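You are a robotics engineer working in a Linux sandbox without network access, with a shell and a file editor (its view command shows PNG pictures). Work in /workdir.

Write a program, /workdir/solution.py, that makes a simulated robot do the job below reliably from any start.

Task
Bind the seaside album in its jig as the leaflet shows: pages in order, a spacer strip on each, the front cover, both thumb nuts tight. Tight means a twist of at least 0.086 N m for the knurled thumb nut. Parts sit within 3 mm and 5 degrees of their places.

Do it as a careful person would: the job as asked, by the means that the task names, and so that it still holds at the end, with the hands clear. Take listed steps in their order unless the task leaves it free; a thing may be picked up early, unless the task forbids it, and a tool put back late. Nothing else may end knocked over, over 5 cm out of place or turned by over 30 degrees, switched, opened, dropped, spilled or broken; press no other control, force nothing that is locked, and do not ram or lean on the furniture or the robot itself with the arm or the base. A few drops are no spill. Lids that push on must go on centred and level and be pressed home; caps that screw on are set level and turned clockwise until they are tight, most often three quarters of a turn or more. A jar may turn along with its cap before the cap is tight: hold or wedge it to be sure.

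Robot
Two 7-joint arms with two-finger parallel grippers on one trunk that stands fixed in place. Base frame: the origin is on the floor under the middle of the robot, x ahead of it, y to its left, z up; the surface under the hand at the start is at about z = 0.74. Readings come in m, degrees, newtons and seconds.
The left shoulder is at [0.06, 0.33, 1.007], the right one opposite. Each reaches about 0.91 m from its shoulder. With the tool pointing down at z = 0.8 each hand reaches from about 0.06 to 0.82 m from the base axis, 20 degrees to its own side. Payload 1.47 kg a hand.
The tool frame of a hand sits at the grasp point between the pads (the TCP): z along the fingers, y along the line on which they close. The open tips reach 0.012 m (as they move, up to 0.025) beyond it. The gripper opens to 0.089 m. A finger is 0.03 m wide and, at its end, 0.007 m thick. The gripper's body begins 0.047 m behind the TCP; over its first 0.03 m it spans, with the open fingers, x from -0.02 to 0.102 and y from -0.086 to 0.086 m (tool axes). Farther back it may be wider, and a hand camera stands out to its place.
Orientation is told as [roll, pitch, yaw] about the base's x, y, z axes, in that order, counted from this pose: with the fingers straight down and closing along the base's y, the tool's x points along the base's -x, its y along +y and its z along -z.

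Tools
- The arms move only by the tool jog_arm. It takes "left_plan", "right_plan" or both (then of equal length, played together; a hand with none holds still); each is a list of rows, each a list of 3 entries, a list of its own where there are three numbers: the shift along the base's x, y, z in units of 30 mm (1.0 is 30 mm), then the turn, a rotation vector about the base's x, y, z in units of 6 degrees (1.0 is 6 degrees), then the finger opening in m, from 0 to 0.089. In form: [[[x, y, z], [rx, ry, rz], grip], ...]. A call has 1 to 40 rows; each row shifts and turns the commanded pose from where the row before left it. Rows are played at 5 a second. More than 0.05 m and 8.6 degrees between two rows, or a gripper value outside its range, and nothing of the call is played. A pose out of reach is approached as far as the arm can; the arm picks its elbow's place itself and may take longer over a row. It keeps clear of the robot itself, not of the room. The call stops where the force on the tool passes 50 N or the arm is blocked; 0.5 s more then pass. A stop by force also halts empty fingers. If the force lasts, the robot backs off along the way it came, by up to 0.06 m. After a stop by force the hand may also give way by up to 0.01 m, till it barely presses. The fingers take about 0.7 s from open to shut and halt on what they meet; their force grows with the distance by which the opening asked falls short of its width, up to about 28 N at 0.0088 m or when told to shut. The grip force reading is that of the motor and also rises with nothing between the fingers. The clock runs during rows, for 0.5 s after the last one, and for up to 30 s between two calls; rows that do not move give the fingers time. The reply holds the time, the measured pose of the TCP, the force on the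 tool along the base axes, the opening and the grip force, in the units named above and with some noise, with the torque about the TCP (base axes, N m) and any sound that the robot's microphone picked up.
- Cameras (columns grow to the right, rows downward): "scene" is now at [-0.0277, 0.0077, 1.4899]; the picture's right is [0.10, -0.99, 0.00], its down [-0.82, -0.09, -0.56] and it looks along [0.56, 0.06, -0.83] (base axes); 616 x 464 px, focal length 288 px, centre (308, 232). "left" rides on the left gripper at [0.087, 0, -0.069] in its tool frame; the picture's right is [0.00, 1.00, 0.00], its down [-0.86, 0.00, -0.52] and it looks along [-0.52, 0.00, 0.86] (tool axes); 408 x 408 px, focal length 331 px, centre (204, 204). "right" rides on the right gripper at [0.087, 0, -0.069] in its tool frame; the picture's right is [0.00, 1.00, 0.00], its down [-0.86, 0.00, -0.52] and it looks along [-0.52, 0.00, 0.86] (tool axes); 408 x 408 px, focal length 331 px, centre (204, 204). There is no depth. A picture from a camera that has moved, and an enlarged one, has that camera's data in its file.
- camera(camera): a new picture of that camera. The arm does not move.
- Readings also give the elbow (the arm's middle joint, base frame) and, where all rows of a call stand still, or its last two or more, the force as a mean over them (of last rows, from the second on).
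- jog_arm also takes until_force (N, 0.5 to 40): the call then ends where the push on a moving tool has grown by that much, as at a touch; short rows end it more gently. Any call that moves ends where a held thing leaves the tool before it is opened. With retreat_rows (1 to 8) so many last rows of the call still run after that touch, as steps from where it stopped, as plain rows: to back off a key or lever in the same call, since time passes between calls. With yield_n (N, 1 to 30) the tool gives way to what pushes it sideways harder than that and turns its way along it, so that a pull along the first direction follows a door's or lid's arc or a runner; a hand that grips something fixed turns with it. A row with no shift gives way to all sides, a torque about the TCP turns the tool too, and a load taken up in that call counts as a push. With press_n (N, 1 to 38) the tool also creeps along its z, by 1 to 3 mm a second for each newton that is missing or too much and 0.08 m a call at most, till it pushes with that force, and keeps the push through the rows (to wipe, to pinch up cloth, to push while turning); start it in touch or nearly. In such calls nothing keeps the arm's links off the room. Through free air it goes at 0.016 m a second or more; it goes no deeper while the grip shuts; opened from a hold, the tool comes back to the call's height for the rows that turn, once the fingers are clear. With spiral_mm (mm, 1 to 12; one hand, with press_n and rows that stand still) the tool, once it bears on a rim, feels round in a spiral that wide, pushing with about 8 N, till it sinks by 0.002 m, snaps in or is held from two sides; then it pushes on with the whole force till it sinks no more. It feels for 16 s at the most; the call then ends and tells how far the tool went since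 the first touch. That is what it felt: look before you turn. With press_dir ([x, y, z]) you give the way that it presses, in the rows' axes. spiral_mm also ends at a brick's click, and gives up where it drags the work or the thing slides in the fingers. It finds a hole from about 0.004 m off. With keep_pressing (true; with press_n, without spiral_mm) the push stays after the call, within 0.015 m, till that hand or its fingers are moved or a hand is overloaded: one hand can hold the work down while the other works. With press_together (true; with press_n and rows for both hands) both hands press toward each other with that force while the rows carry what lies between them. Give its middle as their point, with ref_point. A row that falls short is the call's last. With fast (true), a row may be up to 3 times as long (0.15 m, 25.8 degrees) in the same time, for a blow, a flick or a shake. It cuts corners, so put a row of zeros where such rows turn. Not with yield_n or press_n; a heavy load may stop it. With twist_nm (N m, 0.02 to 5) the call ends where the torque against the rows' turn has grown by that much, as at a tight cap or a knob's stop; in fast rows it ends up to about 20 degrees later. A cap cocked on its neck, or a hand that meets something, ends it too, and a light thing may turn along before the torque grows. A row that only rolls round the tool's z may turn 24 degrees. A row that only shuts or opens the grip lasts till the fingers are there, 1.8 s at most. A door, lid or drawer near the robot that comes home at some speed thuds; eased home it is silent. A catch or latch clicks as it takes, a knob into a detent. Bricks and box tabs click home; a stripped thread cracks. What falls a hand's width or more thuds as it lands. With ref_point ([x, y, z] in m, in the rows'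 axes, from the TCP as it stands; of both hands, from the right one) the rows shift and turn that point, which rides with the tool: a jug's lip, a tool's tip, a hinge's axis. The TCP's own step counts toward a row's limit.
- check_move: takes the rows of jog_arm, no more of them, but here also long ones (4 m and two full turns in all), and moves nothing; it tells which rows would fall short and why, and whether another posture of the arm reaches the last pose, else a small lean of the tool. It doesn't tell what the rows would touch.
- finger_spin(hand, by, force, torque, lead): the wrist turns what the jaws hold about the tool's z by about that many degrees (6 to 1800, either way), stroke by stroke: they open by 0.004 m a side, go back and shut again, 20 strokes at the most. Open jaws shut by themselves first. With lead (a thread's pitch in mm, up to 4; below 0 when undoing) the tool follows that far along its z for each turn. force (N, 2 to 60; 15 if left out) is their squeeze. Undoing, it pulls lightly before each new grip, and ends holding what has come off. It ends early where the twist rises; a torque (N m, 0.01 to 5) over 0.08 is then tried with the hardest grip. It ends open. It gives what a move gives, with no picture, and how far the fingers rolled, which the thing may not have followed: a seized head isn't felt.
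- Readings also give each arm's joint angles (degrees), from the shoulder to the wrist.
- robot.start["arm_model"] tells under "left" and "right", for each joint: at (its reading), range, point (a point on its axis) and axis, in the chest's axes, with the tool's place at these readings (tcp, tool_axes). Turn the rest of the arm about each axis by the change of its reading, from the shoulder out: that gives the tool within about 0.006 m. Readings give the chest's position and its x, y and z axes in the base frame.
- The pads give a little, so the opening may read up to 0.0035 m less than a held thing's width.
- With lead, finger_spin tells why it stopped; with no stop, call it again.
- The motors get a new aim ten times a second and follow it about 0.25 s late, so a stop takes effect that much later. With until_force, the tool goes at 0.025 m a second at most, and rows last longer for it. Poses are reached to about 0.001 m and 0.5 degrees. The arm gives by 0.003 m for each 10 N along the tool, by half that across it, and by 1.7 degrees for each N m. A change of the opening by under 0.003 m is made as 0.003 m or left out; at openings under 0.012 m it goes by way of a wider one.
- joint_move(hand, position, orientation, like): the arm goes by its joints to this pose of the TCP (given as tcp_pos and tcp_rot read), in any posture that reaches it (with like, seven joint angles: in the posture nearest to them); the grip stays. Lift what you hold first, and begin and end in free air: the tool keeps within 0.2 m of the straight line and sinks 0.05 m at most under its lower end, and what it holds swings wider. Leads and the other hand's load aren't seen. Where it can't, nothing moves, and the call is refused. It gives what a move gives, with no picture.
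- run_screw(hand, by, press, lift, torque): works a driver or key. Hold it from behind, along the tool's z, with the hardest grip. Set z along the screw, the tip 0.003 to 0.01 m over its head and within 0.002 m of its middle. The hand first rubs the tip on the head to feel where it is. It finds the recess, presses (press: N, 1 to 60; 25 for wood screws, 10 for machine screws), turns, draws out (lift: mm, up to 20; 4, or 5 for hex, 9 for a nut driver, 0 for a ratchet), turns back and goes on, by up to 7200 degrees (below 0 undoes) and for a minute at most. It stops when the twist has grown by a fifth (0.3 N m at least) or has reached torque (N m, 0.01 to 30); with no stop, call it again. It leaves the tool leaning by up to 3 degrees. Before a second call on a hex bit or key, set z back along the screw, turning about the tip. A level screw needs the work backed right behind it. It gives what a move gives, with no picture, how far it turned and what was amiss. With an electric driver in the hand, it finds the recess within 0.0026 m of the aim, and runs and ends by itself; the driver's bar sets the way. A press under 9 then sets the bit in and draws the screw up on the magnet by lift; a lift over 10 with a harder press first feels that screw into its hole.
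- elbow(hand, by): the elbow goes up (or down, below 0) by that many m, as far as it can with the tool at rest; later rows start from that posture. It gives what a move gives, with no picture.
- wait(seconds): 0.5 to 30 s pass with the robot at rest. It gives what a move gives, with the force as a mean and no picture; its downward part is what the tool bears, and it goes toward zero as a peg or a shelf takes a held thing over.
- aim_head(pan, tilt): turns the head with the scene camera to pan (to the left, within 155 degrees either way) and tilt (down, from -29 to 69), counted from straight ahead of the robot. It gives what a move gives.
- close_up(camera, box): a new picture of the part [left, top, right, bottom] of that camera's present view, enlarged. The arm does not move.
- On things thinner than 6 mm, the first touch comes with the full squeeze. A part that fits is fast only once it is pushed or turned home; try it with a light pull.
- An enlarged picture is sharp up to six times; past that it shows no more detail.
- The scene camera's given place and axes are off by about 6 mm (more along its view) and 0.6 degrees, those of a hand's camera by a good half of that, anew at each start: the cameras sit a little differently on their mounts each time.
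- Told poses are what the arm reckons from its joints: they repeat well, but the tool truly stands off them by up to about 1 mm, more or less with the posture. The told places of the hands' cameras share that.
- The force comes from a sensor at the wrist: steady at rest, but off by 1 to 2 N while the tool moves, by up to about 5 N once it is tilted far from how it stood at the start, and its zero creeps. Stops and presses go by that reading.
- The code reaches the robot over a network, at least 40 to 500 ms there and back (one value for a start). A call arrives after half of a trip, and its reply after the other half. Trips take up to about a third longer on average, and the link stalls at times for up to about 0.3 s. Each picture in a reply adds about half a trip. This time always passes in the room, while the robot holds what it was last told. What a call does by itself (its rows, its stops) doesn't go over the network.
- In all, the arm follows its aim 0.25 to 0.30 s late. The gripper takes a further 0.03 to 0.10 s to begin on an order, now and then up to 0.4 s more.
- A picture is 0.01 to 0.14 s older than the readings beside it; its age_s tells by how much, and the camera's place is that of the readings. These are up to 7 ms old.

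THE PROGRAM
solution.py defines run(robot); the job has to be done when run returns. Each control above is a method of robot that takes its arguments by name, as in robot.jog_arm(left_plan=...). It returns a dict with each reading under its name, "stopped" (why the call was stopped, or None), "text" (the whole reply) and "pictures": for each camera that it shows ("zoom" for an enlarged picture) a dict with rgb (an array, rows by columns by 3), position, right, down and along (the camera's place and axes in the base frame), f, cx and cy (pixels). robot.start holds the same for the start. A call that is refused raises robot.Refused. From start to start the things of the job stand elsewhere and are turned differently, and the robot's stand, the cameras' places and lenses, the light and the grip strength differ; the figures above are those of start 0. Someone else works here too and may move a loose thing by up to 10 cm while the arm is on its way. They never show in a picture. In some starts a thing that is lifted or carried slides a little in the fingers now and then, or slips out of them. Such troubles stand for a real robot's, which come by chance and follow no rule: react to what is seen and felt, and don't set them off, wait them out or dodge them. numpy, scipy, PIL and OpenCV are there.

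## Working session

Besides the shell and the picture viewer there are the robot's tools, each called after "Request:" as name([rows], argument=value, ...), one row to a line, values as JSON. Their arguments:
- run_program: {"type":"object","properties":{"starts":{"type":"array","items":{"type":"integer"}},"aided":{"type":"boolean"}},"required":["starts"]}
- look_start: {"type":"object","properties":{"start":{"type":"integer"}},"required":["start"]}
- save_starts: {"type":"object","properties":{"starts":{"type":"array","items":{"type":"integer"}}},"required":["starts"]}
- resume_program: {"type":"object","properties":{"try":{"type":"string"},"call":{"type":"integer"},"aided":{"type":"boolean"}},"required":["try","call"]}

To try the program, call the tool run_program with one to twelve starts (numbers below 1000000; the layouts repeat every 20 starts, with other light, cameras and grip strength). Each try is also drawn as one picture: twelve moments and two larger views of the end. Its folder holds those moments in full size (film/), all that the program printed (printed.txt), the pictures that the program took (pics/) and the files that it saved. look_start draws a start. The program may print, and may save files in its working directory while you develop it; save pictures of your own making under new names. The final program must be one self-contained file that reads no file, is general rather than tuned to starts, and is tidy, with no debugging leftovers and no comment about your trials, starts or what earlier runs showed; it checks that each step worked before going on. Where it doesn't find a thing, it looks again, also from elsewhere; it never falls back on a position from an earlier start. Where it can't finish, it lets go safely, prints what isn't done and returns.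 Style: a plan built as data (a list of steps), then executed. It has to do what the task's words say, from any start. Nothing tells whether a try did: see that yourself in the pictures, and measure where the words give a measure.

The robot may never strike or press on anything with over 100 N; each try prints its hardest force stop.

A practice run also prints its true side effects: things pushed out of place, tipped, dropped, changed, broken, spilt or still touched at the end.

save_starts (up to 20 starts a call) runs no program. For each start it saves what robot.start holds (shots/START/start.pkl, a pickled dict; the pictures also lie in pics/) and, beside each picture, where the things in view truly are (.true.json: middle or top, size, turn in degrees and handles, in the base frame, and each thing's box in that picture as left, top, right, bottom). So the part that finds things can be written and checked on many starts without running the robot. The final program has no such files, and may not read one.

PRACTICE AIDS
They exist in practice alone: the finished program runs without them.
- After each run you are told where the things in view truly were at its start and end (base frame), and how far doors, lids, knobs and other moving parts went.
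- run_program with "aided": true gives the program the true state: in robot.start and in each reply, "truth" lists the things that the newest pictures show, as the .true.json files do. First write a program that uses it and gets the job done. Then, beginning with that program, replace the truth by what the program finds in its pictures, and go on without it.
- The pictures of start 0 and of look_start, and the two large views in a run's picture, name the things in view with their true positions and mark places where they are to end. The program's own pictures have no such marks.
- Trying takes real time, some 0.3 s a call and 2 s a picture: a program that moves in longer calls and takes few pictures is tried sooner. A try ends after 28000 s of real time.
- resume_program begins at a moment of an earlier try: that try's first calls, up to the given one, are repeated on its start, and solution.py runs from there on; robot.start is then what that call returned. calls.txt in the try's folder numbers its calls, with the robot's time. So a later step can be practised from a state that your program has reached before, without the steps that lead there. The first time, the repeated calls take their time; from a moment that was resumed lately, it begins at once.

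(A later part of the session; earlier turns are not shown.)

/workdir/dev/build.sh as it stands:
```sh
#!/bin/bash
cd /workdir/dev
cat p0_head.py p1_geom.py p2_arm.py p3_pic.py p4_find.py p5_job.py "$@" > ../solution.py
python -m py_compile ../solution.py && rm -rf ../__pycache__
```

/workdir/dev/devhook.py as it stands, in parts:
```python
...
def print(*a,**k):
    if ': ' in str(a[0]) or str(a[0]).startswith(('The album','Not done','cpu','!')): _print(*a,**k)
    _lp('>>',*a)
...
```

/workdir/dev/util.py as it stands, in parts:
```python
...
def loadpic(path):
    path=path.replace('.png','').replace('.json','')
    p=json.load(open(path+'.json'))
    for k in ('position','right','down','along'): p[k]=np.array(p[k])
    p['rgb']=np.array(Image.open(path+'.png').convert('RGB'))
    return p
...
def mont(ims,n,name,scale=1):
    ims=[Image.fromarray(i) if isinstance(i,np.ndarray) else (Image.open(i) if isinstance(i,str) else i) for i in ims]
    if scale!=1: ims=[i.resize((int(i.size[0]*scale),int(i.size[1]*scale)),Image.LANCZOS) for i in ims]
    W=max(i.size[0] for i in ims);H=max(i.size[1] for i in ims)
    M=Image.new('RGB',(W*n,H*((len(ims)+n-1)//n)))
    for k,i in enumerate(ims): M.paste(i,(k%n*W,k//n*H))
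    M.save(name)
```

```bash
cd /workdir/dev; cat p4_find.py; cat devhook.py e_head.py e8.py lg.sh st.py util.py
```

```text
def shares(rgb):
    """The shares of red, green and blue in each colour."""
    return np.moveaxis(rgb / (rgb.sum(-1, keepdims=True) + 20), -1, 0)


def hue_and_saturation(rgb):
    hsv = cv2.cvtColor(np.float32(rgb).reshape(-1, 1, 3), cv2.COLOR_RGB2HSV).reshape(np.shape(rgb))
    return hsv[..., 0], hsv[..., 1]


def hue_gap(first, second):
    return abs((first - second + 180) % 360 - 180)


def find_back_cover(picture):
    """The jig's frame, roughly: a blue rectangle with green mat before it. None if unseen."""
    patch = Patch(picture, pose((0.55, 0, BENCH_Z + JIG_HEIGHT)), (0.4, 0.5), 0.002)
    red, green, blue = shares(patch.rgb * 150 / picture.rgb.mean((0, 1)))
    for least in (0.08, 0.06, 0.04):
        is_blue = patch.seen & (blue - np.maximum(red, green) > least)
        is_mat = (green - red > 0.04) & ~is_blue
        cover = ndimage.uniform_filter(np.float32(is_blue), (60, 79))
        before = np.roll(ndimage.uniform_filter(np.float32(is_mat), (30, 120)), 62, axis=0)
        score = cover * before
        if score.max() < 0.5:
            continue
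        labels = ndimage.label(ndimage.binary_opening(is_blue, iterations=2))[0]
        peak = patch.local.reshape(-1, 3)[score.argmax()]
        near = np.linalg.norm(patch.local - peak, axis=2) < 0.11
        blob = near & (labels == np.bincount(labels[near & (labels > 0)]).argmax())
        middle, sides, angle = cv2.minAreaRect(np.float32(patch.points[blob, :2]))
        if np.allclose(sorted(sides), (COVER.width, COVER.length), atol=0.02):
            return pose((*middle, BENCH_Z + JIG_HEIGHT), rot("z", (angle + 45) % 90 - 45))
    return None


def find_bench_end(picture, jig):
    """How far to the right the bench's wood is seen to go; the wall stands no nearer."""
    patch = Patch(picture, pose(jig[:3, 3] + (0.08, -0.7, -JIG_HEIGHT)), (0.25, 0.35), 0.004)
    red, _, blue = shares(patch.rgb)
    warmth = patch.blur(red - blue, 0.003)
    beside_mat = np.percentile(warmth[:, -20:], 85)
    is_wood = (patch.seen & (warmth > 0.75 * beside_mat)).mean(0) > 0.1
    end = np.nonzero(~ndimage.binary_dilation(is_wood, iterations=2))[0].max(initial=0)
    return patch.points[0, end, 1] + 0.025


LEAFLET = pose((0.26, 0, 0.095), rot("y", -54))


def find_page_order(picture, jig):
    """The pages in the order in which the leaflet's drawings show their colours, or None."""
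    patch = Patch(picture, jig @ LEAFLET, (0.2, 0.3), 0.001)
    paper = np.median(patch.rgb[100:-100, 150:-150], axis=(0, 1))
    hue, saturation = hue_and_saturation(patch.blur(patch.rgb / paper, 0.0007))
    labels, _ = ndimage.label(patch.seen & (saturation > 0.17))
    drawings = np.bincount(labels.ravel()) * patch.pitch ** 2 < 0.006
    drawings[np.r_[0, labels[0], labels[-1], labels[:, 0], labels[:, -1]]] = False
    places = {}
    for page in PAGES:
        match = drawings[labels] * saturation * np.exp(-(hue_gap(hue, page.hue) / 12) ** 2)
        found, _ = patch.peaks(patch.blur(match, 0.015), 0.05, 0.02)
        if not len(found):
            return None
        up, left, _ = apply(np.linalg.inv(jig @ LEAFLET), found[0])
        places[page] = -5 * up - left
    if np.diff(sorted(places.values())).min() < 0.09:
        return None
    return sorted(PAGES, key=places.get)


def find_circles(picture, plane, half, radius, least):
    """The centres and scores of circles that lie in a rectangle of a plane, the clearest first."""
    pixel = length(plane[:3, 3] - picture.eye) / picture.focal
    pitch = np.clip(0.8 * pixel, radius / 25, radius / 8)
    patch = Patch(picture, plane, np.add(half, radius), pitch)
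    return patch.peaks(patch.rings(radius), radius, least)


def find_pairs(picture, plane, half, radius, slack, least=0.6):
    """Pairs of circles that are as far apart as the posts, the clearest first."""
    centres, scores = find_circles(picture, plane, half, radius, least)
    pairs = [[a, b] for a, b in combinations(range(len(centres)), 2)
             if abs(length(centres[a] - centres[b]) - SPACING) < slack]
    pairs.sort(key=lambda pair: -scores[pair].sum())
    return [centres[pair][np.argsort(centres[pair] @ plane[:3, 0])] for pair in pairs]


def at_true_range(picture, pair):
    """A pair of circles, moved along the lines of sight till its spacing is right."""
    return picture.eye + (pair - picture.eye) * SPACING / length(pair[1] - pair[0])


def pair_frame(pair, normal=UP):
    along = (pair[1] - pair[0]) / length(pair[1] - pair[0])
    return pose(pair.mean(0), np.column_stack([along, np.cross(normal, along), normal]))


def colours_at(picture, frame, half):
    """A list of the colours in a small rectangle round a frame's origin."""
    return Patch(picture, frame, half, min(half) / 4).rgb.reshape(-1, 3)


def find_strips(picture, plane, half, slack, least):
    """The frames of spacer strips that lie near a plane: two holes with plain brown between."""
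    strips = []
    for pair in find_pairs(picture, plane, half, HOLE_RADIUS, slack, least):
        strip = pair_frame(at_true_range(picture, pair))
        dark, usual, light = np.percentile(colours_at(picture, strip, (0.027, 0.006)),
                                           (5, 50, 95), axis=0)
        if usual[0] > usual[2] and (light - dark).sum() < 0.4 * usual.sum():
            strips.append(strip)
    return strips


def find_nuts(picture, plane, half, least=0.65):
    """The frames of the brass or glinting tops of nuts that stand with their tops in a plane."""
    nuts = []
    for centre in find_circles(picture, plane, half, NUT_TOP_RADIUS, least)[0]:
        nut = pose(centre, plane[:3, :3])
        red, _, blue = np.median(colours_at(picture, nut, (0.005, 0.005)), axis=0)
        if red > min(1.1 * blue, 240):
            nuts.append(nut)
    return nuts


def find_top_layer(picture, spine):
    """Whether a strip lies uppermost between the posts, and the colour of the card beside it."""
    between = np.median(colours_at(picture, spine, (0.022, 0.005)), axis=0)
    beside = np.median(colours_at(picture, spine @ pose((0, -0.016, 0)), (0.03, 0.003)), axis=0)
    differs = np.ptp(np.log((between + 5) / (beside + 5))) > 0.11
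    print("top", between, beside, np.ptp(np.log((between + 5) / (beside + 5))), hue_and_saturation(beside))
    return differs and between[0] > between[2], beside


def has_colour(rgb, card):
    hue, saturation = hue_and_saturation(rgb)
    return saturation < 0.08 or hue_gap(hue, card.hue) < 35


def find_slots(picture, jig, count):
    """The frames of the rack's evenly spaced slots, from the near ends of their wooden bars."""
    plane = jig @ pose((-SLOT_LENGTH / 2, -0.24, SLOT_TOP))
    patch = Patch(picture, plane, (0.025, 0.14), 0.0004)
    red, green, _ = shares(patch.rgb)
    redness = patch.blur(red - green, 0.0004)
    wood = np.clip((redness - np.median(redness[:25]) - 0.03) / 0.05, 0, 1)
    end = np.gradient(wood[:, 125:-50].mean(1)).argmax()
    rise = np.gradient(wood[end + 3:end + 15].mean(0))
    across, eye = patch.local[0, :, 1], apply(np.linalg.inv(plane), picture.eye)
    # From aside, a bar's foot shows beside its top.
    foot = eye[1] + (across - eye[1]) * eye[2] / (eye[2] + SLOT_TOP - MAT)
    fit = (np.interp(np.minimum(across, foot) - SLOT_WIDTH / 2, across, rise)
           - np.interp(np.maximum(across, foot) + SLOT_WIDTH / 2, across, rise))
    rows = [first - gap * np.arange(count)
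            for first in across[across > 0.05] for gap in np.arange(0.035, 0.055, 0.0001)]
    fits = np.interp(rows, across, fit)
    best = fits.sum(1).argmax()
    print("slots", fits[best], apply(plane, [(patch.local[end, 0, 0] + 0.062, y, 0) for y in rows[best]])[:, :2].T.ravel())
    if fits[best].min() < 0.1:
        return None
    middle = patch.local[end, 0, 0] + SLOT_LENGTH / 2
    return [plane @ pose((middle, y, MAT - SLOT_TOP)) for y in rows[best]]


def find_cards(picture, slots, cards):
    """The slot's number for each card, by the colours of the margins. None if one is amiss."""
    x, z = np.mgrid[-0.052:-0.045:0.001, 0.122:0.138:0.001]
    band = np.dstack([x, np.zeros_like(x), z])
    colours = np.array([np.median(picture.sample(apply(slot, band)), axis=(0, 1))
                        for slot in slots.values()])
    gaps = hue_gap(hue_and_saturation(colours)[0], np.array([[card.hue] for card in cards]))
    _, chosen = linear_sum_assignment(gaps ** 2)
    print("cards", hue_and_saturation(colours), chosen)
    if not all(map(has_colour, colours[chosen], cards)):
        return None
    return {card: list(slots)[index] for card, index in zip(cards, chosen)}

# ---- development hooks
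import json as _json, time as _time
from PIL import Image as _Image
np.set_printoptions(precision=4,suppress=True,linewidth=220)
_lf=open('log.txt','w')
_print=print
def _lp(*a): _print(*a,file=_lf,flush=True)
def print(*a,**k):
    if ': ' in str(a[0]) or str(a[0]).startswith(('The album','Not done','cpu','!')): _print(*a,**k)
    _lp('>>',*a)
class _Log:
    def __init__(s,robot):
        s._r=robot; s.start=robot.start; s.Refused=robot.Refused; s.n=0; s.last=dict(robot.start); s.tag=''
    def __getattr__(s,name):
        f=getattr(s._r,name)
        def g(**kw):
            s.n+=1
            try: r=f(**kw)
            except s.Refused as e:
                _lp(s.n,name,'REFUSED',e); raise
            if name in('camera','close_up'):
                pic=list(r['pictures'].values())[0]
                d={k:(v.tolist() if isinstance(v,np.ndarray) else v) for k,v in pic.items() if k!='rgb'}
                d['state']={k:v for k,v in s.last.items() if k.startswith(('left','right'))}; d['truth']=r.get('truth'); d['camera']=kw['camera']
                nm=f"p{s.n:03d}"; _Image.fromarray(pic['rgb']).save(nm+'.png'); _json.dump(d,open(nm+'.json','w'))
                _lp(s.n,name,kw.get('camera'),kw.get('box',''))
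            elif name=='check_move': _lp(s.n,name,r['text'])
            else:
                s.last.update(r)
                h=kw.get('hand') or ('right' if 'right_plan' in kw else 'left')
                q=np.array(r[h+'_joint angles']); q[3]=180-q[3]
                if h=='left': q[::2]*=-1
                extra=[l for l in r['text'].split('\n') if not l.startswith(('left','right','time','chest','head','stops so','hardest','stopped'))]
                opt={k:v for k,v in kw.items() if k not in('hand','position','orientation','like','left_plan','right_plan')}
                lk=''
                if 'like' in kw:
                    w=np.array(kw['like']); w[3]=180-w[3]
                    if h=='left': w[::2]*=-1
                    lk=f' dq={abs(w-q).max():.0f}'
                _lp(f"{s.n} {name[:5]} {h[0]} t={r['time']} p={r[h+'_tcp_pos']} r={r[h+'_tcp_rot']} F={r[h+'_wrist_force']} T={r[h+'_ft_torque']} w={r[h+'_gripper_width']} g={r[h+'_grasp_force']} q={q.round().astype(int).tolist()}{lk}",opt or '',('STOP '+str(r['stopped']).replace('the force on the tool changed by as much as was asked; the commanded pose now lies on the row\'s line, as far along as the tool got','touch')) if r['stopped'] else '',extra or '')
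            return r
        return g
_run=run
def run(robot):
    t=_time.process_time()
    try: _run(_Log(robot))
    finally: print('cpu',round(_time.process_time()-t,1))

def resumed(robot):
    s=dict(robot.start)
    s['pictures']={k:robot.camera(camera=k)['pictures'][k] for k in ('left','right')}
    if 'arm_model' not in s: s['arm_model']={'left':{'point':[[.06,.33,0]]},'right':{'point':[[.06,-.33,0]]}}
    robot.start=s
    return Binder(robot)

def run(robot):
    job=Binder.__new__(Binder)
    rd=dict(robot.start)
    class A(Arm):
        def __init__(s,side): s.robot,s.side,s.readings=robot,side,rd; s.aim=s.pose; s.opening=.018; s.trail=[]; s.way_out=[]
    R=A('right'); x,y=R.pose[:2,3]
    J=(.4,-.02) if y<-.2 else (.4,.03)
    job.posts=pose((J[0],J[1]+.066,.81)); card=PAGES[0]
    hold=shifted(card_grip(card),(0.015,0,0))
    grasp=pose((J[0],y-(0.002 if y>-.2 else -.0004),.749))@pose((0,0,card.length/2-POST_OFFSET),rot('x',-90))@hold
    R.feel(grasp,3.5,.003)
    try:
        R.lift(0,.18); R.carry(job.card_at(0.115) @ pose((0, -0.01, 0)) @ hold, job.card_at(0.03) @ hold)
    except Trouble as t: print('! ',t)
    robot.camera(camera='left'); robot.camera(camera='right')
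#!/bin/bash
# lg.sh dir from to
awk -v a=$2 -v b=$3 '{ if ($1+0>0) n=$1+0; if (n>=a && n<=b) print }' /workdir/runs/$1/log.txt | sed -E 's/ q=\[[^]]*\]//; s/, /,/g; s/stopped in row/row/; s/the commanded pose is now the measured one//' | cut -c1-${4:-230}
import sys,re,glob,numpy as np
for d in sorted(sum([glob.glob(f'/workdir/runs/{a}_*') for a in sys.argv[1:]],[])):
    L=open(d+'/log.txt').read()
    def vals(p): return [[float(x) for x in (a+' '+b).split()] for a,b in re.findall(p,L)]
    c=vals(r'>> card \[([^\]]*)\] \[([^\]]*)\]'); s=vals(r'>> strip \[([^\]]*)\] \[([^\]]*)\]'); n=vals(r'>> nut \[([^\]]*)\]()')
    f=lambda v:'(%.0f %.0f %.0f|%.0f)'%(v[0]*1e3,v[1]*1e3,v[2]*1e3,v[5])
    odd=[f(v) for v in c if max(abs(np.array(v[:3])))>.0035 or abs(v[5])>1.5]
    odds=[f(v) for v in s if max(abs(np.array(v[:3])))>.002 or abs(v[5])>1.5]
    oddn=[np.round(v,1).tolist() for v in n if max(abs(np.array(v)))>1.8]
    g=[round(float(x)*1e3,1) for x in re.findall(r'>> gap (\S+)',L)]
    print(d[14:],len(c)//2,len(s),len(n),'card',*odd,'strip',*odds,'nut',*oddn,'gaps',min(g,default=0),max(g,default=0),'spirals',L.count('spiral_mm'),'left',L.count('left the tool'))
import json, pickle, numpy as np, cv2
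from PIL import Image, ImageDraw
def loadpic(path):
    path=path.replace('.png','').replace('.json','')
    p=json.load(open(path+'.json'))
    for k in ('position','right','down','along'): p[k]=np.array(p[k])
    p['rgb']=np.array(Image.open(path+'.png').convert('RGB'))
    return p
def start(i): return pickle.load(open(f'/workdir/shots/{i}/start.pkl','rb'))
def truth(i):
    th={}
    for c in ['scene','left','right']:
        for t in json.load(open(f'/workdir/shots/{i}/pics/000_{c}.true.json'))['things']:
            th[(t['name'],tuple(t['centre']))]=t
    return list(th.values())
def jig(i): return np.array([t for t in truth(i) if t['name']=='album back cover'][0]['centre'][:2])
def ray(p,u,v): return p['along']+(u-p['cx'])/p['f']*p['right']+(v-p['cy'])/p['f']*p['down']
def onz(p,u,v,z):
    d=ray(p,u,v); return p['position']+d*(z-p['position'][2])/d[2]
def proj(p,X):
    d=np.asarray(X,float)-p['position']; w=d@p['along']
    return np.stack([p['cx']+p['f']*(d@p['right'])/w,p['cy']+p['f']*(d@p['down'])/w],-1)
def ortho(p,z,x0,x1,y0,y1,res):
    xs=np.arange(x1,x0,-res); ys=np.arange(y1,y0,-res)
    X,Y=np.meshgrid(xs,ys,indexing='ij')
    uv=proj(p,np.stack([X,Y,np.full_like(X,z)],-1)).astype(np.float32)-0.5
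    return cv2.remap(p['rgb'],uv[...,0],uv[...,1],cv2.INTER_LINEAR)
def mont(ims,n,name,scale=1):
    ims=[Image.fromarray(i) if isinstance(i,np.ndarray) else (Image.open(i) if isinstance(i,str) else i) for i in ims]
    if scale!=1: ims=[i.resize((int(i.size[0]*scale),int(i.size[1]*scale)),Image.LANCZOS) for i in ims]
    W=max(i.size[0] for i in ims);H=max(i.size[1] for i in ims)
    M=Image.new('RGB',(W*n,H*((len(ims)+n-1)//n)))
    for k,i in enumerate(ims): M.paste(i,(k%n*W,k//n*H))
    M.save(name)
```

```bash
cd /workdir/dev; cat p5_job.py
```

```text
# ---------------------------------------------------------------------------------------------
# The job

NEAR, FAR = 0, 1
CARD_TILT, THREADED, SEATED = rot("x", -13), -0.008, 0.0013
SURE_TWIST, AMPLE_TWIST = 1.2 * TIGHT, 1.5 * TIGHT

# Shifts of a view for a second and third look, and of a card that rests on a post.
OTHER_VIEWS = [(0, 0, 0), (0.02, 0.02, 0.01), (-0.02, 0.02, 0.02)]
NUDGES = [0, 0.001, -0.001, 0.002, -0.002]

# Where on the board to look for loose parts: where they belong, then all round.
STRIP_PLACES = [(0, 0.13), (0, 0.27), (0.08, 0.27), (0, 0.4), (-0.12, 0.27), (-0.12, 0.1)]
NUT_PLACES = [(-0.08, 0.15), (-0.08, 0.3), (0.03, 0.1), (0.03, 0.3), (-0.16, 0.1), (-0.16, 0.3)]


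def card_grip(card):
    """The tool's pose in a card's frame: the pads take the margin at its side."""
    axes = rot("z", -24) @ np.array([[-1, 0, 0], [0, 0, 1], [0, 1, 0]])
    along = 0.091 - card.length / 2 - POST_OFFSET
    return pose((-card.width / 2 - 0.0105, along, -card.thickness / 2), axes)


def above(frame, height, ahead=0.0):
    """The left hand's working pose over a frame: fingers down, camera on the far side."""
    return frame @ hand_down((ahead, 0, height), 180)


class Binder:
    def __init__(self, robot):
        self.robot, self.room, readings = robot, Room(), dict(robot.start)
        self.left = Arm(robot, "left", readings, self.room)
        self.right = Arm(robot, "right", readings, self.room)
        self.left.other, self.right.other = self.right, self.left
        centres = ball_centres(self.right.shoulder, self.right.posture[None])[0]
        self.room.wall_y = self.known_free_y = (centres[:, 1] - BALL_RADIUS).min()
        self.jig = self.posts = self.wall_offset = self.order = None
        self.posts_found = self.calibrated = self.rack_is_known = False
        self.slots, self.slot_of = None, {}
        self.top, self.gaps = None, {}
        self.nuts, self.twists = {NEAR: None, FAR: None}, {NEAR: 0, FAR: 0}

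    def set_posts(self, posts):
        self.posts = posts
        self.jig = posts @ pose((0, -POST_OFFSET, -POST_HEIGHT))
        self.room.wall_y = min(self.jig[1, 3] + self.wall_offset, self.known_free_y)
        self.room.boxes = [(self.jig, (-0.066, -0.085, -0.04), (0.066, 0.085, 0.035)),
                           (self.jig, (-0.066, -0.32, -0.04), (0.066, -0.12, 0.13)),
                           (self.jig, (0.16, -0.3, -0.04), (0.37, 0.3, 0.235))]

    def recover(self):
        for arm in (self.right, self.left):
            arm.retreat()

    def park_right_hand(self):
        place = self.jig @ pose((-0.05, -0.46, 0.27), rot("y", -24) @ TOOL_DOWN)
        if length(difference(self.right.pose, place)[0]) > 0.03:
            self.right.reach(place)

    def park_hands(self):
        self.recover()
        self.park_right_hand()
        self.left.glide(self.jig @ hand_down((-0.06, 0.36, 0.2), 180))

    def hands_are_clear(self):
        return all(not arm.holds and length(arm.pose[:3, 3] - self.jig[:3, 3]) > 0.3
                   for arm in (self.left, self.right))

    # Looking and touching

    def scene_pictures(self):
        """Pictures from the head: as it stands, then turned to either side."""
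        for pan in (None, 0, 20, -20):
            if pan is not None:
                self.robot.aim_head(pan=pan, tilt=50)
            yield Picture(self.robot.camera(camera="scene")["pictures"]["scene"])

    def search(self, view, find, onward=()):
        """What `find` sees with the left hand at a pose, else from beside it."""
        for aside in OTHER_VIEWS:
            self.left.glide(shifted(view, aside), onward=onward)
            found = find()
            if found:
                return found
        return None

    def search_board(self, places, find, what):
        """The loose part that is nearest to the posts, in the first view that shows one."""
        self.left.grip(FULLY_OPEN)
        for place in places:
            spot = self.jig @ pose((*place, 0))
            try:
                self.left.glide(above(spot, 0.185, 0.025),
                                onward=[above(spot, 0.03), above(self.posts, 0.04)])
            except Trouble:
                self.left.glide(above(spot, 0.185, 0.025))
            parts = find(self.left.look(), spot)
            if parts:
                return min(parts, key=lambda part: length(part[:3, 3] - self.posts[:3, 3]))
        raise Trouble(f"no {what} is in sight")

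    def touch(self, surface, doubt, rub_above=np.inf):
        """How much too high a surface lies, felt with the shut fingers, which then go back.

        What lies higher than `rub_above` is first rubbed, so that it slips down.
        """
        left, level = self.left, above(surface, fingertip(0))
        left.grip(0)
        left.hand_over(FULLY_OPEN, left.aim)
        left.move(shifted(level, (0, 0, doubt)))
        touched = left.feel(shifted(level, (0, 0, -doubt)))
        if touched and left.pose[2, 3] - level[2, 3] > rub_above:
            print("! rubbing", left.pose[2, 3] - level[2, 3])
            left.spiral()
        excess = left.pose[2, 3] - level[2, 3]
        left.move(shifted(left.aim, (0, 0, doubt - excess)), *left.way_out)
        left.retreat()
        if not touched:
            raise Trouble("the fingers do not feel what was seen")
        return excess

    def see_tips(self, reach, slack):
        """A picture of the posts and the places of their tips in it, or None."""
        picture = self.left.look(apply(self.posts, PAIR), reach + 0.006)
        half = (SPACING / 2 + reach, reach)
        for pair in find_pairs(picture, self.posts, half, TIP_RADIUS, slack):
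            if (pair[1] - pair[0]) @ self.posts[:3, 0] > 0.85 * SPACING:
                return picture, pair
        return None

    def measure_posts(self):
        """Takes the posts' place anew and gives the picture that shows them."""
        seen = self.search(self.watching(),
                           lambda: self.see_tips(0.005, 0.001) or self.see_tips(0.03, 0.001))
        if not seen:
            raise Trouble("the posts' tips do not show")
        print("posts", (apply(np.linalg.inv(self.posts), seen[1]) - PAIR)[:, :2].ravel() * 1000)
        self.set_posts(pair_frame(seen[1]))
        return seen[0]

    def watching(self):
        """Where the left hand stands while the right one threads a card."""
        return self.posts @ self.left.viewing((0, 0.035, 0.17), 90, 4)

    # Getting to know the bench

    def find_jig(self):
        for picture in self.scene_pictures():
            jig = find_back_cover(picture)
            if jig is not None:
                self.wall_offset = find_bench_end(picture, jig) - jig[1, 3]
                return self.set_posts(jig @ pose((0, POST_OFFSET, POST_HEIGHT)))
        self.left.glide(shifted(self.left.pose, (-0.05, 0.12, 0.1)))
        self.right.glide(shifted(self.right.pose, (-0.05, 0, 0.15)))
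        raise Trouble("the jig is not in sight")

    def read_leaflet(self):
        self.park_hands()
        corners = [(x, y, 0) for x in (-0.17, 0.17) for y in (-0.27, 0.27)]
        for whole in self.scene_pictures():
            box = whole.box_round(apply(self.jig @ LEAFLET, corners), 0.02)
            zoom = self.robot.close_up(camera="scene", box=box)["pictures"]["zoom"]
            self.order = find_page_order(Picture(zoom), self.jig)
            if self.order:
                return
        self.order = self.search(self.jig @ self.left.viewing((-0.09, 0, 0.35), 0, -54),
                                 lambda: find_page_order(self.left.look(), self.jig))

    def find_posts(self):
        """Finds the posts' tips by sight and their height by a touch on the back cover."""
        seen = self.search(self.watching(), lambda: self.see_tips(0.035, 0.009))
        if not seen:
            raise Trouble("the posts are not in sight")
        posts = pair_frame(at_true_range(*seen))
        self.set_posts(shifted(posts, (0, 0, self.posts[2, 3] - posts[2, 3])))
        spot = self.jig @ pose((0, 0.04, 0), rot("z", -90))
        self.left.glide(above(spot, 0.1), onward=[above(spot, 0.02)])
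        self.set_posts(shifted(self.posts, (0, 0, self.touch(spot, 0.02))))
        self.left.correction = pose((0, 0, posts[2, 3] - self.posts[2, 3]))
        print("face", self.jig[2, 3], self.left.correction[2, 3])
        self.posts_found = True

    def calibrate(self):
        """Fits the left camera's mount and the posts' place to views from several sides."""
        left, sightings = self.left, []
        views = [self.posts @ hand_down((0, 0.055, 0.07), 90), self.watching(),
                 self.posts @ hand_down((-0.025, 0.025, 0.08), 135),
                 self.posts @ left.viewing((0, 0, 0.15), 180),
                 self.posts @ hand_down((-0.035, -0.01, 0.06), 180)]
        for view in views:
            seen = self.search(view, lambda: self.see_tips(0.014, 0.004))
            if seen:
                sightings.append((seen[0].frame, apply(np.linalg.inv(seen[0].frame), seen[1])))

        def unpack(values):
            turn = Rotation.from_rotvec(values[3:6], degrees=True).as_matrix()
            return (pose(values[:3] / 1000, turn),
                    self.posts @ pose((*values[6:8] / 1000, 0), rot("z", values[8])))

        def misses(values):
            correction, posts = unpack(values)
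            rows = [values[:3] / 3.5, values[3:6] / 0.35]
            for frame, seen in sightings:
                true = apply(np.linalg.inv(frame @ correction) @ posts, PAIR)
                rows.append((seen * true[:, 2:] / seen[:, 2:] - true)[:, :2].ravel() / 0.00025)
            return np.concatenate(rows)

        fit = least_squares(misses, np.zeros(9), loss="soft_l1", f_scale=2)
        print("calibration", len(sightings), fit.x, abs(fit.fun[6:]).max() / 4)
        if len(sightings) < 4 or np.median(abs(fit.fun)) > 2:
            raise Trouble("the views of the posts do not agree")
        correction, posts = unpack(fit.x)
        left.correction = left.correction @ correction
        print("correction", left.correction.ravel().tolist())
        self.set_posts(posts)
        self.calibrated = True

    def read_rack(self, cards):
        """Finds the slots, and in which of them each of these cards stands."""
        left = self.left
        self.park_right_hand()
        ends = apply(self.jig, [(-0.065, -0.11, SLOT_TOP), (-0.065, -0.35, SLOT_TOP)])
        self.slots = self.search(self.jig @ left.viewing((-0.066, -0.23, 0.29), 180),
                                 lambda: find_slots(left.look(ends), self.jig, len(PAGES) + 1))
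        if not self.slots:
            raise Trouble("the rack's slots do not show")
        emptied = [number for card, number in self.slot_of.items() if card not in cards]
        filled = {number: slot for number, slot in enumerate(self.slots) if number not in emptied}
        found = self.search(self.jig @ left.viewing((-0.08, -0.05, 0.27), 90, 35),
                            lambda: find_cards(left.look(), filled, cards))
        if not found:
            raise Trouble("the cards are not seen in the rack")
        self.slot_of.update(found)

    # The stack. Its top is known only from the newest look at it.

    def cards_from(self, level):
        return [*self.order, COVER][level:]

    def look_at_stack(self, height):
        self.top = None
        picture = self.measure_posts()
        self.top = find_top_layer(picture, self.posts @ pose((0, 0, height - POST_HEIGHT)))

    def card_is_on(self, level):
        card = self.cards_from(level)[0]
        self.look_at_stack(LAYER * level + card.thickness)
        is_strip, colour = self.top
        self.rack_is_known = not is_strip and has_colour(colour, card)
        return self.rack_is_known

    def strip_is_on(self, level):
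        self.look_at_stack(LAYER * (level + 1))
        return self.top[0]

    def seat_layer(self, height):
        """Feels whether the top layer hangs on the posts, and rubs it down to its height if so."""
        depth = POST_HEIGHT - height
        spot = self.posts @ pose((0, 0, -depth))
        self.left.glide(above(self.posts, 0.06), onward=[above(spot, 0.02)])
        self.gaps[height] = self.touch(spot, depth + 0.005, rub_above=SEATED)
        print("gap", self.gaps[height])

    def layer_is_down(self, height):
        return self.gaps.get(height, np.inf) < SEATED

    # Pages and cover

    def card_at(self, height):
        """A held card's frame with its holes over the posts, so high above their tips."""
        return self.posts @ pose((0, 0, height), CARD_TILT)

    def add_card(self, level):
        right, card = self.right, self.cards_from(level)[0]
        if not self.rack_is_known:
            self.read_rack(self.cards_from(level))
        self.rack_is_known = False
        self.measure_posts()
        hold = card_grip(card)
        standing = pose((0, card.thickness / 2, card.length / 2 - POST_OFFSET), rot("x", -90))
        grasp = self.slots[self.slot_of[card]] @ standing @ hold
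        before, lifted = grasp @ pose((0, 0, -0.04)), shifted(grasp, (0, 0, 0.18))
        carry = [self.card_at(0.115) @ pose((0, -0.01, 0)) @ hold, self.card_at(0.016) @ hold]
        # The fingers leave level, straight away from the far post, so as not to swing the card.
        aside = shifted(self.card_at(THREADED) @ hold, self.posts[:3, :3] @ (-0.025, -0.016, 0))
        right.glide(shifted(before, (0, 0, 0.1)), onward=[before, grasp, lifted, *carry, aside])
        right.enter(grasp, 0.04, 0.018)
        right.lift(0, 0.18)
        right.carry(*carry)
        self.thread_card(hold)
        right.hand_over(0.015, aside, shifted(aside, (0, 0, 0.1)), lifted)
        right.retreat()

    def thread_card(self, hold):
        """Steers the held card's holes over the posts by sight and lowers it on them."""
        right = self.right
        for nudge in NUDGES:
            for height in (0.016, 0.008):
                right.move(self.card_at(height) @ hold, step=0.005)
                hold = self.measure_card(hold)
            aside = (nudge, 0, 0)
            right.settle(shifted(self.card_at(0.005) @ hold, aside))
            touched = right.feel(shifted(self.card_at(THREADED) @ hold, aside))
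            right.check_hold()
            if not touched:
                return
        raise Trouble("the card does not go on the posts")

    def measure_card(self, hold):
        """The right hand's pose in the frame of its card, from the card's holes."""
        expected = self.right.pose @ np.linalg.inv(hold)
        for reach in (0.02, 0.045):
            picture = self.left.look(apply(expected, PAIR), reach)
            half = (SPACING / 2 + reach, reach)
            pairs = find_pairs(picture, expected, half, HOLE_RADIUS, 0.004)
            if pairs:
                seen = pair_frame(at_true_range(picture, pairs[0]), expected[:3, 2])
                print("card", *difference(expected, seen), "to posts", *difference(self.posts, seen))
                return np.linalg.inv(seen) @ self.right.pose
        raise Trouble("the card's holes do not show")

    # Spacer strips and nuts

    def lower_on(self, place, hold, hover, deepest, enough):
        """Lowers what the left hand holds on to a place, feeling round where it sticks.

        The heights are those of the part's frame above the place.
        """
        left = self.left

        def is_down():
            left.check_hold()
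            print("lowered", (left.pose @ np.linalg.inv(hold))[:3, 3] - place[:3, 3], deepest, enough)
            return (left.pose @ np.linalg.inv(hold))[2, 3] - place[2, 3] < enough

        left.settle(place @ pose((0, 0, hover)) @ hold)
        if not left.feel(place @ pose((0, 0, deepest)) @ hold, 3.5):
            raise Trouble("the part meets nothing")
        for _ in range(3):
            if is_down():
                return
            left.spiral()
        if not is_down():
            raise Trouble("the part does not go on the posts")

    def loose_strips(self, picture, spot):
        strips = find_strips(picture, spot @ pose((0, 0, STRIP_TOP)), (0.15, 0.17), 0.01, 0.7)
        return [strip for strip in strips
                if length(difference(strip, self.posts)[0][:2]) > 0.008]

    def add_strip(self, level):
        left = self.left
        if not self.top or self.top[0]:
            raise Trouble("the page is not seen to be bare")
        self.top = None
        rough = self.search_board(STRIP_PLACES, self.loose_strips, "spacer strip")
        hold = above(np.eye(4), fingertip(STRIP_WIDTH) - STRIP_THICKNESS - 0.004)

        def look():
            picture = left.look(apply(rough, PAIR), 0.02)
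            return find_strips(picture, rough, (0.055, 0.02), 0.004, 0.6)

        strips = self.search(above(rough, 0.08), look,
                             onward=[rough @ hold, above(rough, 0.09), above(self.posts, 0.01)])
        if not strips:
            raise Trouble("the spacer strip is no longer where it was")
        print("strip at", rough[:3, 3], strips[0][:3, 3], heading(strips[0][:3, 0]))
        left.enter(strips[0] @ hold, 0.012, 0.034, slack=0.0055)
        hold = np.linalg.inv(strips[0]) @ left.lift(0.016, self.posts[2, 3] + 0.03 - rough[2, 3])
        left.carry(self.posts @ pose((0, 0, 0.018)) @ hold)
        expected = left.pose @ np.linalg.inv(hold)
        picture = left.look(apply(expected, PAIR), 0.02)
        pairs = find_pairs(picture, expected, (0.055, 0.005), HOLE_RADIUS, 0.005, 0.4)
        if not pairs:
            raise Trouble("the strip's holes do not show")
        seen = pair_frame(pairs[0], expected[:3, 2])
        print("strip", *difference(expected, seen), length(pairs[0][0] - pairs[0][1]))
        seat = LAYER * (level + 1) - POST_HEIGHT
        hold = np.linalg.inv(seen) @ left.pose
        self.lower_on(self.posts, hold, 0.006, seat - 0.001, seat + 0.007)
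        left.move(shifted(left.aim, (0, 0, 0.0015)), step=0.002)
        left.hand_over(0.026, shifted(left.aim, (0, 0, 0.02)), shifted(left.aim, (0, 0, 0.07)))
        left.retreat()
        left.grip(FULLY_OPEN)

    def floor_at(self, point):
        """The height, in the jig's frame, of what lies under a point: cover, mat or bench."""
        place = apply(np.linalg.inv(self.jig), point)[:2]
        if np.all(abs(place) < (COVER.width / 2, COVER.length / 2)):
            return ALBUM_TOP
        return MAT if np.all(abs(place - MAT_MIDDLE) < MAT_HALF) else -JIG_HEIGHT

    def loose_nuts(self, picture, spot):
        tips = apply(self.posts, PAIR)
        return [nut for floor in (MAT, ALBUM_TOP, -JIG_HEIGHT)
                for nut in find_nuts(picture, spot @ pose((0, 0, floor + NUT_HEIGHT)), (0.13, 0.15))
                if self.floor_at(nut[:3, 3]) == floor
                and np.linalg.norm((tips - nut[:3, 3])[:, :2], axis=1).min() > 0.012]

    def set_nut(self, side):
        """Fetches a nut and sets it on a post; it stays in the fingers."""
        left, post = self.left, self.posts @ pose(PAIR[side])
        rough = self.search_board(NUT_PLACES, self.loose_nuts, "nut")
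        hold = above(np.eye(4), fingertip(NUT_WIDTH) - 0.01)
        nuts = self.search(above(rough, 0.07),
                           lambda: find_nuts(left.look(rough[:3, 3], 0.025), rough, (0.015, 0.015)),
                           onward=[rough @ hold, above(rough, 0.1), above(post, 0.02)])
        if not nuts:
            raise Trouble("the nut is no longer where it was")
        print("nut at", rough[:3, 3], nuts[0][:3, 3])
        left.enter(nuts[0] @ hold, 0.015, 0.04)
        hold = np.linalg.inv(nuts[0]) @ left.lift(0.011, post[2, 3] + 0.04 - rough[2, 3])
        left.carry(post @ pose((0, 0, NUT_HEIGHT + 0.018)) @ hold)
        expected = left.pose @ np.linalg.inv(hold)
        picture = left.look([expected[:3, 3], post[:3, 3]], 0.015)
        nuts = find_nuts(picture, expected, (0.012, 0.003), 0.5)
        tips, _ = find_circles(picture, post, (0.003, 0.003), TIP_RADIUS, 0.55)
        if not nuts:
            raise Trouble("the nut does not show in the fingers")
        print("nut", (nuts[0][:3, 3] - expected[:3, 3]) * 1000, "post", (tips - post[:3, 3]) * 1000)
        if len(tips):
            post = pose(tips[0], post[:3, :3])
        self.lower_on(post, np.linalg.inv(nuts[0]) @ left.pose, NUT_HEIGHT + 0.003,
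                      NUT_HEIGHT - 0.008, NUT_HEIGHT - 0.003)
        left.hand_over(0.034, shifted(left.aim, (0, 0, 0.06)))

    def nut_is_down(self, side):
        """Finds the nut on a post by sight and touch, and tells whether it sits on the cover."""
        left, self.nuts[side] = self.left, None
        seated = self.posts @ pose(PAIR[side] + (0, 0, ALBUM_TOP + NUT_HEIGHT - POST_HEIGHT))

        def look():
            picture = left.look(seated[:3, 3], 0.025)
            return picture if find_nuts(picture, seated, (0.008, 0.004), 0.5) else None

        picture = self.search(above(seated, 0.06, -0.02), look, onward=[above(seated, 0.01)])
        if not picture:
            return False
        excess = self.touch(seated, 0.012)
        nuts = find_nuts(picture, shifted(seated, (0, 0, excess)), (0.008, 0.004), 0.5)
        self.nuts[side] = nuts[0] if nuts else seated
        print("nut excess", excess, (self.nuts[side][:3, 3] - seated[:3, 3]) * 1000)
        return abs(excess) < 0.002

    def go_round_nut(self, side):
        nut = self.nuts[side]
        grasp = above(nut, fingertip(NUT_WIDTH) - 0.009)
        self.left.glide(above(nut, 0.06), onward=[grasp])
        self.left.enter(grasp, 0.015, 0.034)
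        self.left.settle(grasp)

    def screw_nut(self, side):
        left = self.left
        if self.nuts[side] is None:
            self.set_nut(side)
        else:
            self.go_round_nut(side)
        wrist = left.posture[6]
        for _ in range(3):
            if left.call("finger_spin", hand="left", by=1080, lead=NUT_PITCH_MM,
                         torque=AMPLE_TWIST)["stopped"]:
                break
        left.opening = left.release_opening
        left.move(shifted(left.aim, (0, 0, 0.05)))
        left.way_out = []
        unwind = np.degrees(wrist - left.posture[6])
        left.move(*[left.aim @ pose(axes=rot("z", unwind * part)) for part in (0.5, 1)])
        left.grip(FULLY_OPEN)

    def tighten(self, side):
        """Turns a nut on in small steps and notes the twist that it is felt to bear."""
        left = self.left
        if not self.nut_is_down(side):
            raise Trouble("the nut does not sit on the cover")
        self.go_round_nut(side)
        idle = []
        for _ in range(5):
            left.call("wait", seconds=0.5)
            idle.append(left.twist)
        left.grip(0)
        left.check_hold()
        felt = [0]
        while len(felt) < 14 and self.twists[side] < AMPLE_TWIST:
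            if left.play([left.aim @ pose(axes=rot("z", 5))], 0.02, 0):
                break
            felt.append(left.twist - np.mean(idle))
            self.twists[side] = max(self.twists[side], np.mean(felt[-2:]))
        print("! twist", np.round(idle, 2), np.round(felt, 2), round(self.twists[side], 3))
        left.retreat()

    def is_tight(self, side):
        return self.twists[side] > SURE_TWIST


# ---------------------------------------------------------------------------------------------
# The plan

TRIES = 4


@dataclass(frozen=True)
class Step:
    name: str
    do: Callable
    worked: Callable


def make_plan(job):
    plan = [Step("finding the jig", job.find_jig, lambda: job.jig is not None),
            Step("reading the leaflet", job.read_leaflet, lambda: job.order),
            Step("finding the posts", job.find_posts, lambda: job.posts_found),
            Step("calibrating the hand camera", job.calibrate, lambda: job.calibrated)]

    def add(name, do, worked, which):
        plan.append(Step(name, partial(do, which), partial(worked, which)))

    def add_layer(name, do, worked, level, height):
        add(name, do, worked, level)
        add(f"seating {name}", job.seat_layer, job.layer_is_down, height)

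    for level, page in enumerate(PAGES):
        top = LAYER * level + page.thickness
        add_layer(f"page {level + 1}", job.add_card, job.card_is_on, level, top)
        add_layer(f"strip {level + 1}", job.add_strip, job.strip_is_on, level, top + STRIP_THICKNESS)
    add_layer("the front cover", job.add_card, job.card_is_on, len(PAGES), ALBUM_TOP)
    for side, name in ((FAR, "far"), (NEAR, "near")):
        add(f"screwing on the {name} nut", job.screw_nut, job.nut_is_down, side)
    for side, name in ((FAR, "far"), (NEAR, "near")):
        add(f"tightening the {name} nut", job.tighten, job.is_tight, side)
    return plan + [Step("taking the hands away", job.park_hands, job.hands_are_clear)]


def run(robot):
    job = Binder(robot)
    plan = make_plan(job)

    def guarded(name, action):
        """The action's result, or None after telling its trouble."""
        try:
            return action()
        except (Trouble, robot.Refused) as trouble:
            print(f"{name}: {trouble}")
            return None

    for number, step in enumerate(plan):
        for _ in range(TRIES):
            print("==", step.name)
            guarded(step.name, step.do)
            guarded(step.name, job.recover)
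            if guarded(step.name, step.worked):
                break
        else:
            if job.jig is not None:
                guarded("giving up", job.park_hands)
            print("Not done:", ", ".join(step.name for step in plan[number:]))
            return
    print("The album is bound; its nuts bore twists of",
          " and ".join(f"{twist:.3f}" for twist in job.twists.values()), "N m.")
```

```bash
cd /workdir/dev; ./build.sh devhook.py; cp ../solution.py old/solution_dev027.py; ./lg.sh 027_start3015 312 352 200 | head -70; python -c "
from util import *
mont(['/workdir/runs/027_start3015/p324.png','/workdir/runs/027_start3015/p348.png'],2,'/workdir/view/a.png')"
```

```text
312 camera left 
313 jog_a l t=613.2 p=[0.5584,0.1745,0.8307] r=[-0.1,-0.1,-179.4] F=[0.1,-0.2,0.1] T=[0.02,0.0,-0.03] w=0.0881 g=0.1   
314 close_up left [151,156,257,262]
315 jog_a l t=614.9 p=[0.5785,0.1958,0.8409] r=[-0.1,-0.1,-179.3] F=[0.1,-0.2,-0.1] T=[0.03,0.02,-0.03] w=0.0881 g=0.1   
316 close_up left [198,184,291,277]
>> nut at [0.5583 0.1751 0.7614] [0.5575 0.1752 0.7614]
317 jog_a l t=616.8 p=[0.5783,0.1955,0.841] r=[-0.1,-0.1,-179.3] F=[0.1,-0.2,-0.2] T=[0.02,0.01,-0.04] w=0.0405 g=0.1   
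318 jog_a l t=618.1 p=[0.557,0.1746,0.7913] r=[-0.1,-0.1,-179.4] F=[0.2,0.1,-0.2] T=[-0.01,0.01,-0.03] w=0.0405 g=0.1   
319 jog_a l t=620.2 p=[0.5581,0.1757,0.7765] r=[-0.1,-0.1,-179.3] F=[0.1,0.0,-0.1] T=[0.0,0.0,-0.02] w=0.0405 g=0.1 {'until_force': 3.5}  
320 jog_a l t=622.3 p=[0.5579,0.1756,0.7768] r=[-0.1,-0.1,-179.3] F=[0.2,0.0,0.0] T=[0.0,0.02,-0.02] w=0.0177 g=16.6   
321 jog_a l t=624.0 p=[0.5581,0.1753,0.792] r=[-0.1,-0.1,-179.3] F=[0.3,-0.1,-0.4] T=[0.01,0.02,-0.03] w=0.0177 g=16.8 {'until_force': 15}  
322 jog_a l t=625.5 p=[0.5576,0.1755,0.8653] r=[-0.1,-0.3,-178.3] F=[0.0,0.2,-0.3] T=[-0.03,-0.01,-0.03] w=0.0177 g=16.3   
323 jog_a l t=627.9 p=[0.6859,0.0953,0.8555] r=[-0.2,0.0,-177.9] F=[0.1,-0.1,0.0] T=[0.0,-0.01,-0.03] w=0.0177 g=17.0   
324 close_up left [140,202,273,335]
>> screwing on the far nut: the nut does not show in the fingers
325 jog_a l t=631.0 p=[0.5569,0.1771,0.8644] r=[-0.2,-0.4,-177.8] F=[0.3,-0.1,-0.2] T=[0.02,0.03,-0.03] w=0.0177 g=16.5   
326 jog_a l t=636.5 p=[0.5571,0.1736,0.7764] r=[-0.3,-0.4,-177.8] F=[0.4,0.1,0.1] T=[0.0,0.01,-0.04] w=0.0177 g=17.1 {'until_force': 3} STOP row 23 (left hand): touch 
327 jog_a l t=637.8 p=[0.557,0.1736,0.7763] r=[-0.3,-0.4,-177.9] F=[0.1,-0.1,-0.1] T=[0.02,0.0,-0.02] w=0.0401 g=0.1   
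328 jog_a l t=639.3 p=[0.5575,0.1756,0.7918] r=[0.0,-0.2,179.3] F=[0.3,0.1,0.0] T=[-0.01,0.03,-0.03] w=0.0401 g=0.0   
329 jog_a l t=640.6 p=[0.5786,0.1952,0.8408] r=[0.0,-0.2,179.3] F=[0.3,-0.1,0.1] T=[0.01,0.03,-0.03] w=0.0401 g=0.0   
330 jog_a l t=642.5 p=[0.6645,0.0948,0.8731] r=[-0.1,-0.3,179.3] F=[0.1,0.0,0.0] T=[-0.02,0.0,-0.03] w=0.0401 g=0.0   
331 close_up left [143,120,263,240]
332 jog_a l t=644.3 p=[0.6843,0.1169,0.884] r=[0.0,-0.2,179.4] F=[0.1,0.2,0.1] T=[-0.04,0.01,-0.03] w=0.0401 g=0.1   
333 close_up left [199,154,303,258]
334 jog_a l t=645.9 p=[0.6447,0.1153,0.8931] r=[0.0,-0.2,179.3] F=[0.3,0.0,0.1] T=[-0.01,0.03,-0.04] w=0.0401 g=0.1   
335 close_up left [194,62,304,172]
>> == screwing on the far nut
336 jog_a l t=647.9 p=[0.6444,0.1154,0.8928] r=[0.0,-0.2,179.3] F=[0.3,0.2,0.0] T=[-0.03,0.03,-0.03] w=0.0884 g=0.1   
337 jog_a l t=649.6 p=[0.5952,0.1804,0.9622] r=[0.0,-0.2,179.4] F=[0.1,-0.1,-0.1] T=[0.01,0.0,-0.04] w=0.0884 g=0.0   
338 camera left 
339 jog_a l t=652.1 p=[0.5564,0.1737,0.8309] r=[-0.1,-0.3,179.3] F=[0.2,0.1,-0.1] T=[-0.01,0.02,-0.03] w=0.0884 g=0.0   
340 close_up left [152,154,258,260]
>> nut at [0.5569 0.1741 0.7614] [0.5563 0.1739 0.7614]
341 jog_a l t=654.0 p=[0.5566,0.1736,0.8312] r=[0.0,-0.2,179.3] F=[0.3,0.1,0.0] T=[-0.03,0.03,-0.02] w=0.0401 g=0.0   
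342 jog_a l t=655.3 p=[0.5564,0.1743,0.7917] r=[0.0,-0.3,179.3] F=[0.3,0.2,-0.1] T=[-0.03,0.04,-0.04] w=0.0401 g=0.0   
343 jog_a l t=657.4 p=[0.5564,0.1739,0.776] r=[0.0,-0.3,179.3] F=[0.3,0.2,0.0] T=[-0.04,0.04,-0.03] w=0.0401 g=0.1 {'until_force': 3.5}  
344 jog_a l t=659.7 p=[0.5565,0.1739,0.7761] r=[0.0,-0.2,179.3] F=[0.4,0.2,-0.1] T=[-0.04,0.04,-0.03] w=0.018 g=16.9   
345 jog_a l t=661.4 p=[0.5563,0.1736,0.791] r=[0.0,-0.2,179.3] F=[0.4,0.1,-0.3] T=[-0.02,0.06,-0.03] w=0.018 g=17.0 {'until_force': 15}  
346 jog_a l t=662.9 p=[0.5566,0.1739,0.8646] r=[0.0,-0.2,179.3] F=[0.2,0.0,-0.4] T=[0.0,0.03,-0.03] w=0.018 g=16.6   
347 jog_a l t=665.2 p=[0.6847,0.0952,0.8541] r=[0.0,-0.3,179.3] F=[0.0,0.0,-0.3] T=[-0.01,0.0,-0.03] w=0.018 g=16.8   
348 close_up left [137,201,273,337]
>> screwing on the far nut: the nut does not show in the fingers
349 jog_a l t=668.4 p=[0.5563,0.1739,0.8642] r=[0.0,-0.2,179.3] F=[0.2,0.0,-0.3] T=[0.0,0.02,-0.03] w=0.018 g=16.6   
350 jog_a l t=673.9 p=[0.5572,0.1739,0.7769] r=[0.0,-0.3,179.3] F=[0.1,0.1,-0.3] T=[0.0,0.02,-0.02] w=0.018 g=16.8 {'until_force': 3}  
351 jog_a l t=675.2 p=[0.5572,0.1734,0.7767] r=[0.0,-0.3,179.3] F=[0.3,-0.1,0.3] T=[0.02,0.03,-0.02] w=0.0401 g=0.0   
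352 jog_a l t=676.9 p=[0.5556,0.1742,0.7915] r=[0.0,-0.3,179.3] F=[0.4,0.1,-0.1] T=[-0.01,0.05,-0.03] w=0.0401 g=0.0   
```

View /workdir/view/a.png

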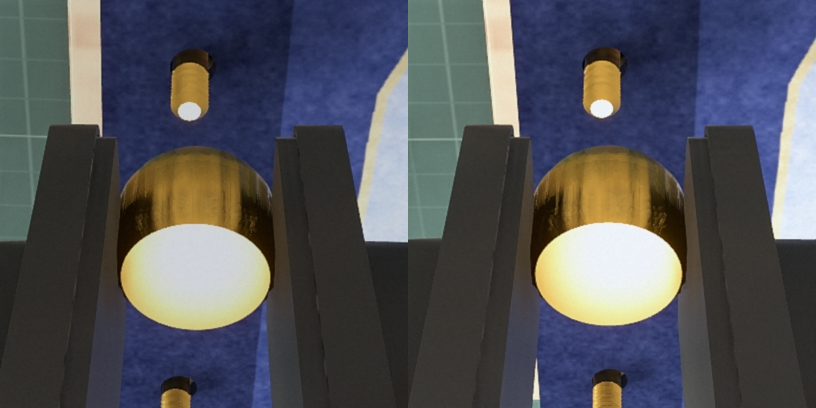

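```bash
cd /workdir/dev; python -c "
from util import *
for n in (314,316,324,348):
    p=loadpic(f'/workdir/runs/027_start3015/p{n}')
    print(n,p['rgb'][260:290,180:215].reshape(-1,3).mean(0),p['rgb'].max((0,1)))
mont([f'/workdir/runs/027_start3015/p{n}.png' for n in (312,314,316)],3,'/workdir/view/a.png')"; cat mock.py; cat t8.py
```

```text
314 [ 93.40190476 119.72380952 110.99333333] [226 228 231]
316 [100.26095238 128.66571429 120.90666667] [233 233 233]
324 [207.21619048 211.1352381  216.04666667] [218 215 221]
348 [237.70380952 242.18095238 244.79714286] [250 246 252]
import util, numpy as np
def load(*parts):
    ns={}; exec(compile(''.join(open('/workdir/dev/'+p).read() for p in parts),'sol','exec'),ns); return type('S',(),{k:(staticmethod(v) if callable(v) and not isinstance(v,type) else v) for k,v in ns.items() if not k.startswith('__')}),ns
class Mock:
    class Refused(Exception): pass
    def __init__(s,S,i):
        s.S=S; s.start=util.start(i); s.start['truth']=util.truth(i); s.st=dict(s.start); s.sh={'left':np.array([.06,.33,1.007]),'right':np.array([.06,-.33,1.007])}; s.nj=0
    def sg(s,h): m=-1 if h=='left' else 1; return np.array([m,1,m,-1,m,1,m])
    def q(s,h): return np.radians(np.array([0,0,0,180,0,0,0])+s.sg(h)*s.st[h+'_joint angles'])
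    def setq(s,h,q):
        P=s.S.tool_poses(s.sh[h],q[None])[0]
        s.st[h+'_joint angles']=list((np.degrees(q)-[0,0,0,180,0,0,0])*s.sg(h)); s.st[h+'_tcp_pos']=list(P[:3,3].round(4))
        s.st[h+'_tcp_rot']=list(s.S.Rotation.from_matrix(P[:3,:3]@s.S.TOOL_DOWN).as_euler('xyz',degrees=True).round(1))
        s.st['stopped']=None; s.st['text']=''; return dict(s.st)
    def jog_arm(s,left_plan=None,right_plan=None,**kw):
        h='left' if left_plan else 'right'; P=s.S.tool_poses(s.sh[h],s.q(h)[None])[0]; ps=[]
        for d,r,g in left_plan or right_plan:
            P=s.S.pose(P[:3,3]+np.array(d)*.03,s.S.Rotation.from_rotvec(np.array(r)*6,degrees=True).as_matrix()@P[:3,:3]); ps.append(P)
        s.st[h+'_gripper_width']=g
        return s.setq(h,s.S.follow(s.sh[h],s.q(h)[None],ps)[0,-1])
    def joint_move(s,hand,position,orientation,like):
        s.nj+=1; s.st[hand+'_joint angles']=like; return s.setq(hand,s.q(hand))
    def camera(s,camera): return {'pictures':{camera:s.start['pictures'][camera]}}
    def close_up(s,camera,box): return {'pictures':{'zoom':s.start['pictures'][camera]}}
    def wait(s,seconds): return dict(s.st)
    def check_move(s,**kw): return {'text':''}
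exec(open('t6.py').read().split('for i in (13')[0])
for away in ((-.0134,-.029,.007),(-.019,-.013,0),(-.023,-.016,0),(-.03,-.02,0)):
  print(away)
  for J in [(.4,y) for y in (-.02,.03,.08)]+[(.45,.08),(.5,-.07),(.55,.13),(.65,.03)]:
    m=Mock(S,13); b=Binder(m); b.wall_offset=-.64; b.known_free_y=0; b.set_posts(pose((J[0],J[1]+.066,.81))); L,R=b.left,b.right
    b.park_hands(); L.glide(b.watching()); row=[]
    for k in range(5):
        card=COVER if k==4 else PAGES[0]; hold=card_grip(card); standing = pose((0, card.thickness / 2, card.length / 2 - POST_OFFSET), rot("x", -90))
        grasp=b.jig@pose((0,-.134-.044*k,MAT))@standing@hold
        before, lifted = grasp @ pose((0, 0, -0.04)), shifted(grasp, (0, 0, 0.18))
        carry = [b.card_at(0.115) @ pose((0, -0.01, 0)) @ hold, b.card_at(0.016) @ hold]
        end=b.card_at(-.008) @ hold; onward=[before, grasp, lifted, *carry, end,shifted(end,away)]; goal=shifted(before, (0, 0, 0.1))
        P=postures_for(R.shoulder,goal); Q=P[R.margins(P,True)>.005]; tm=R.track_margins(Q,onward); row.append(f'{(tm>.005).sum():3d} {tm.max():.3f}')
    print(J,' | '.join(row))
```

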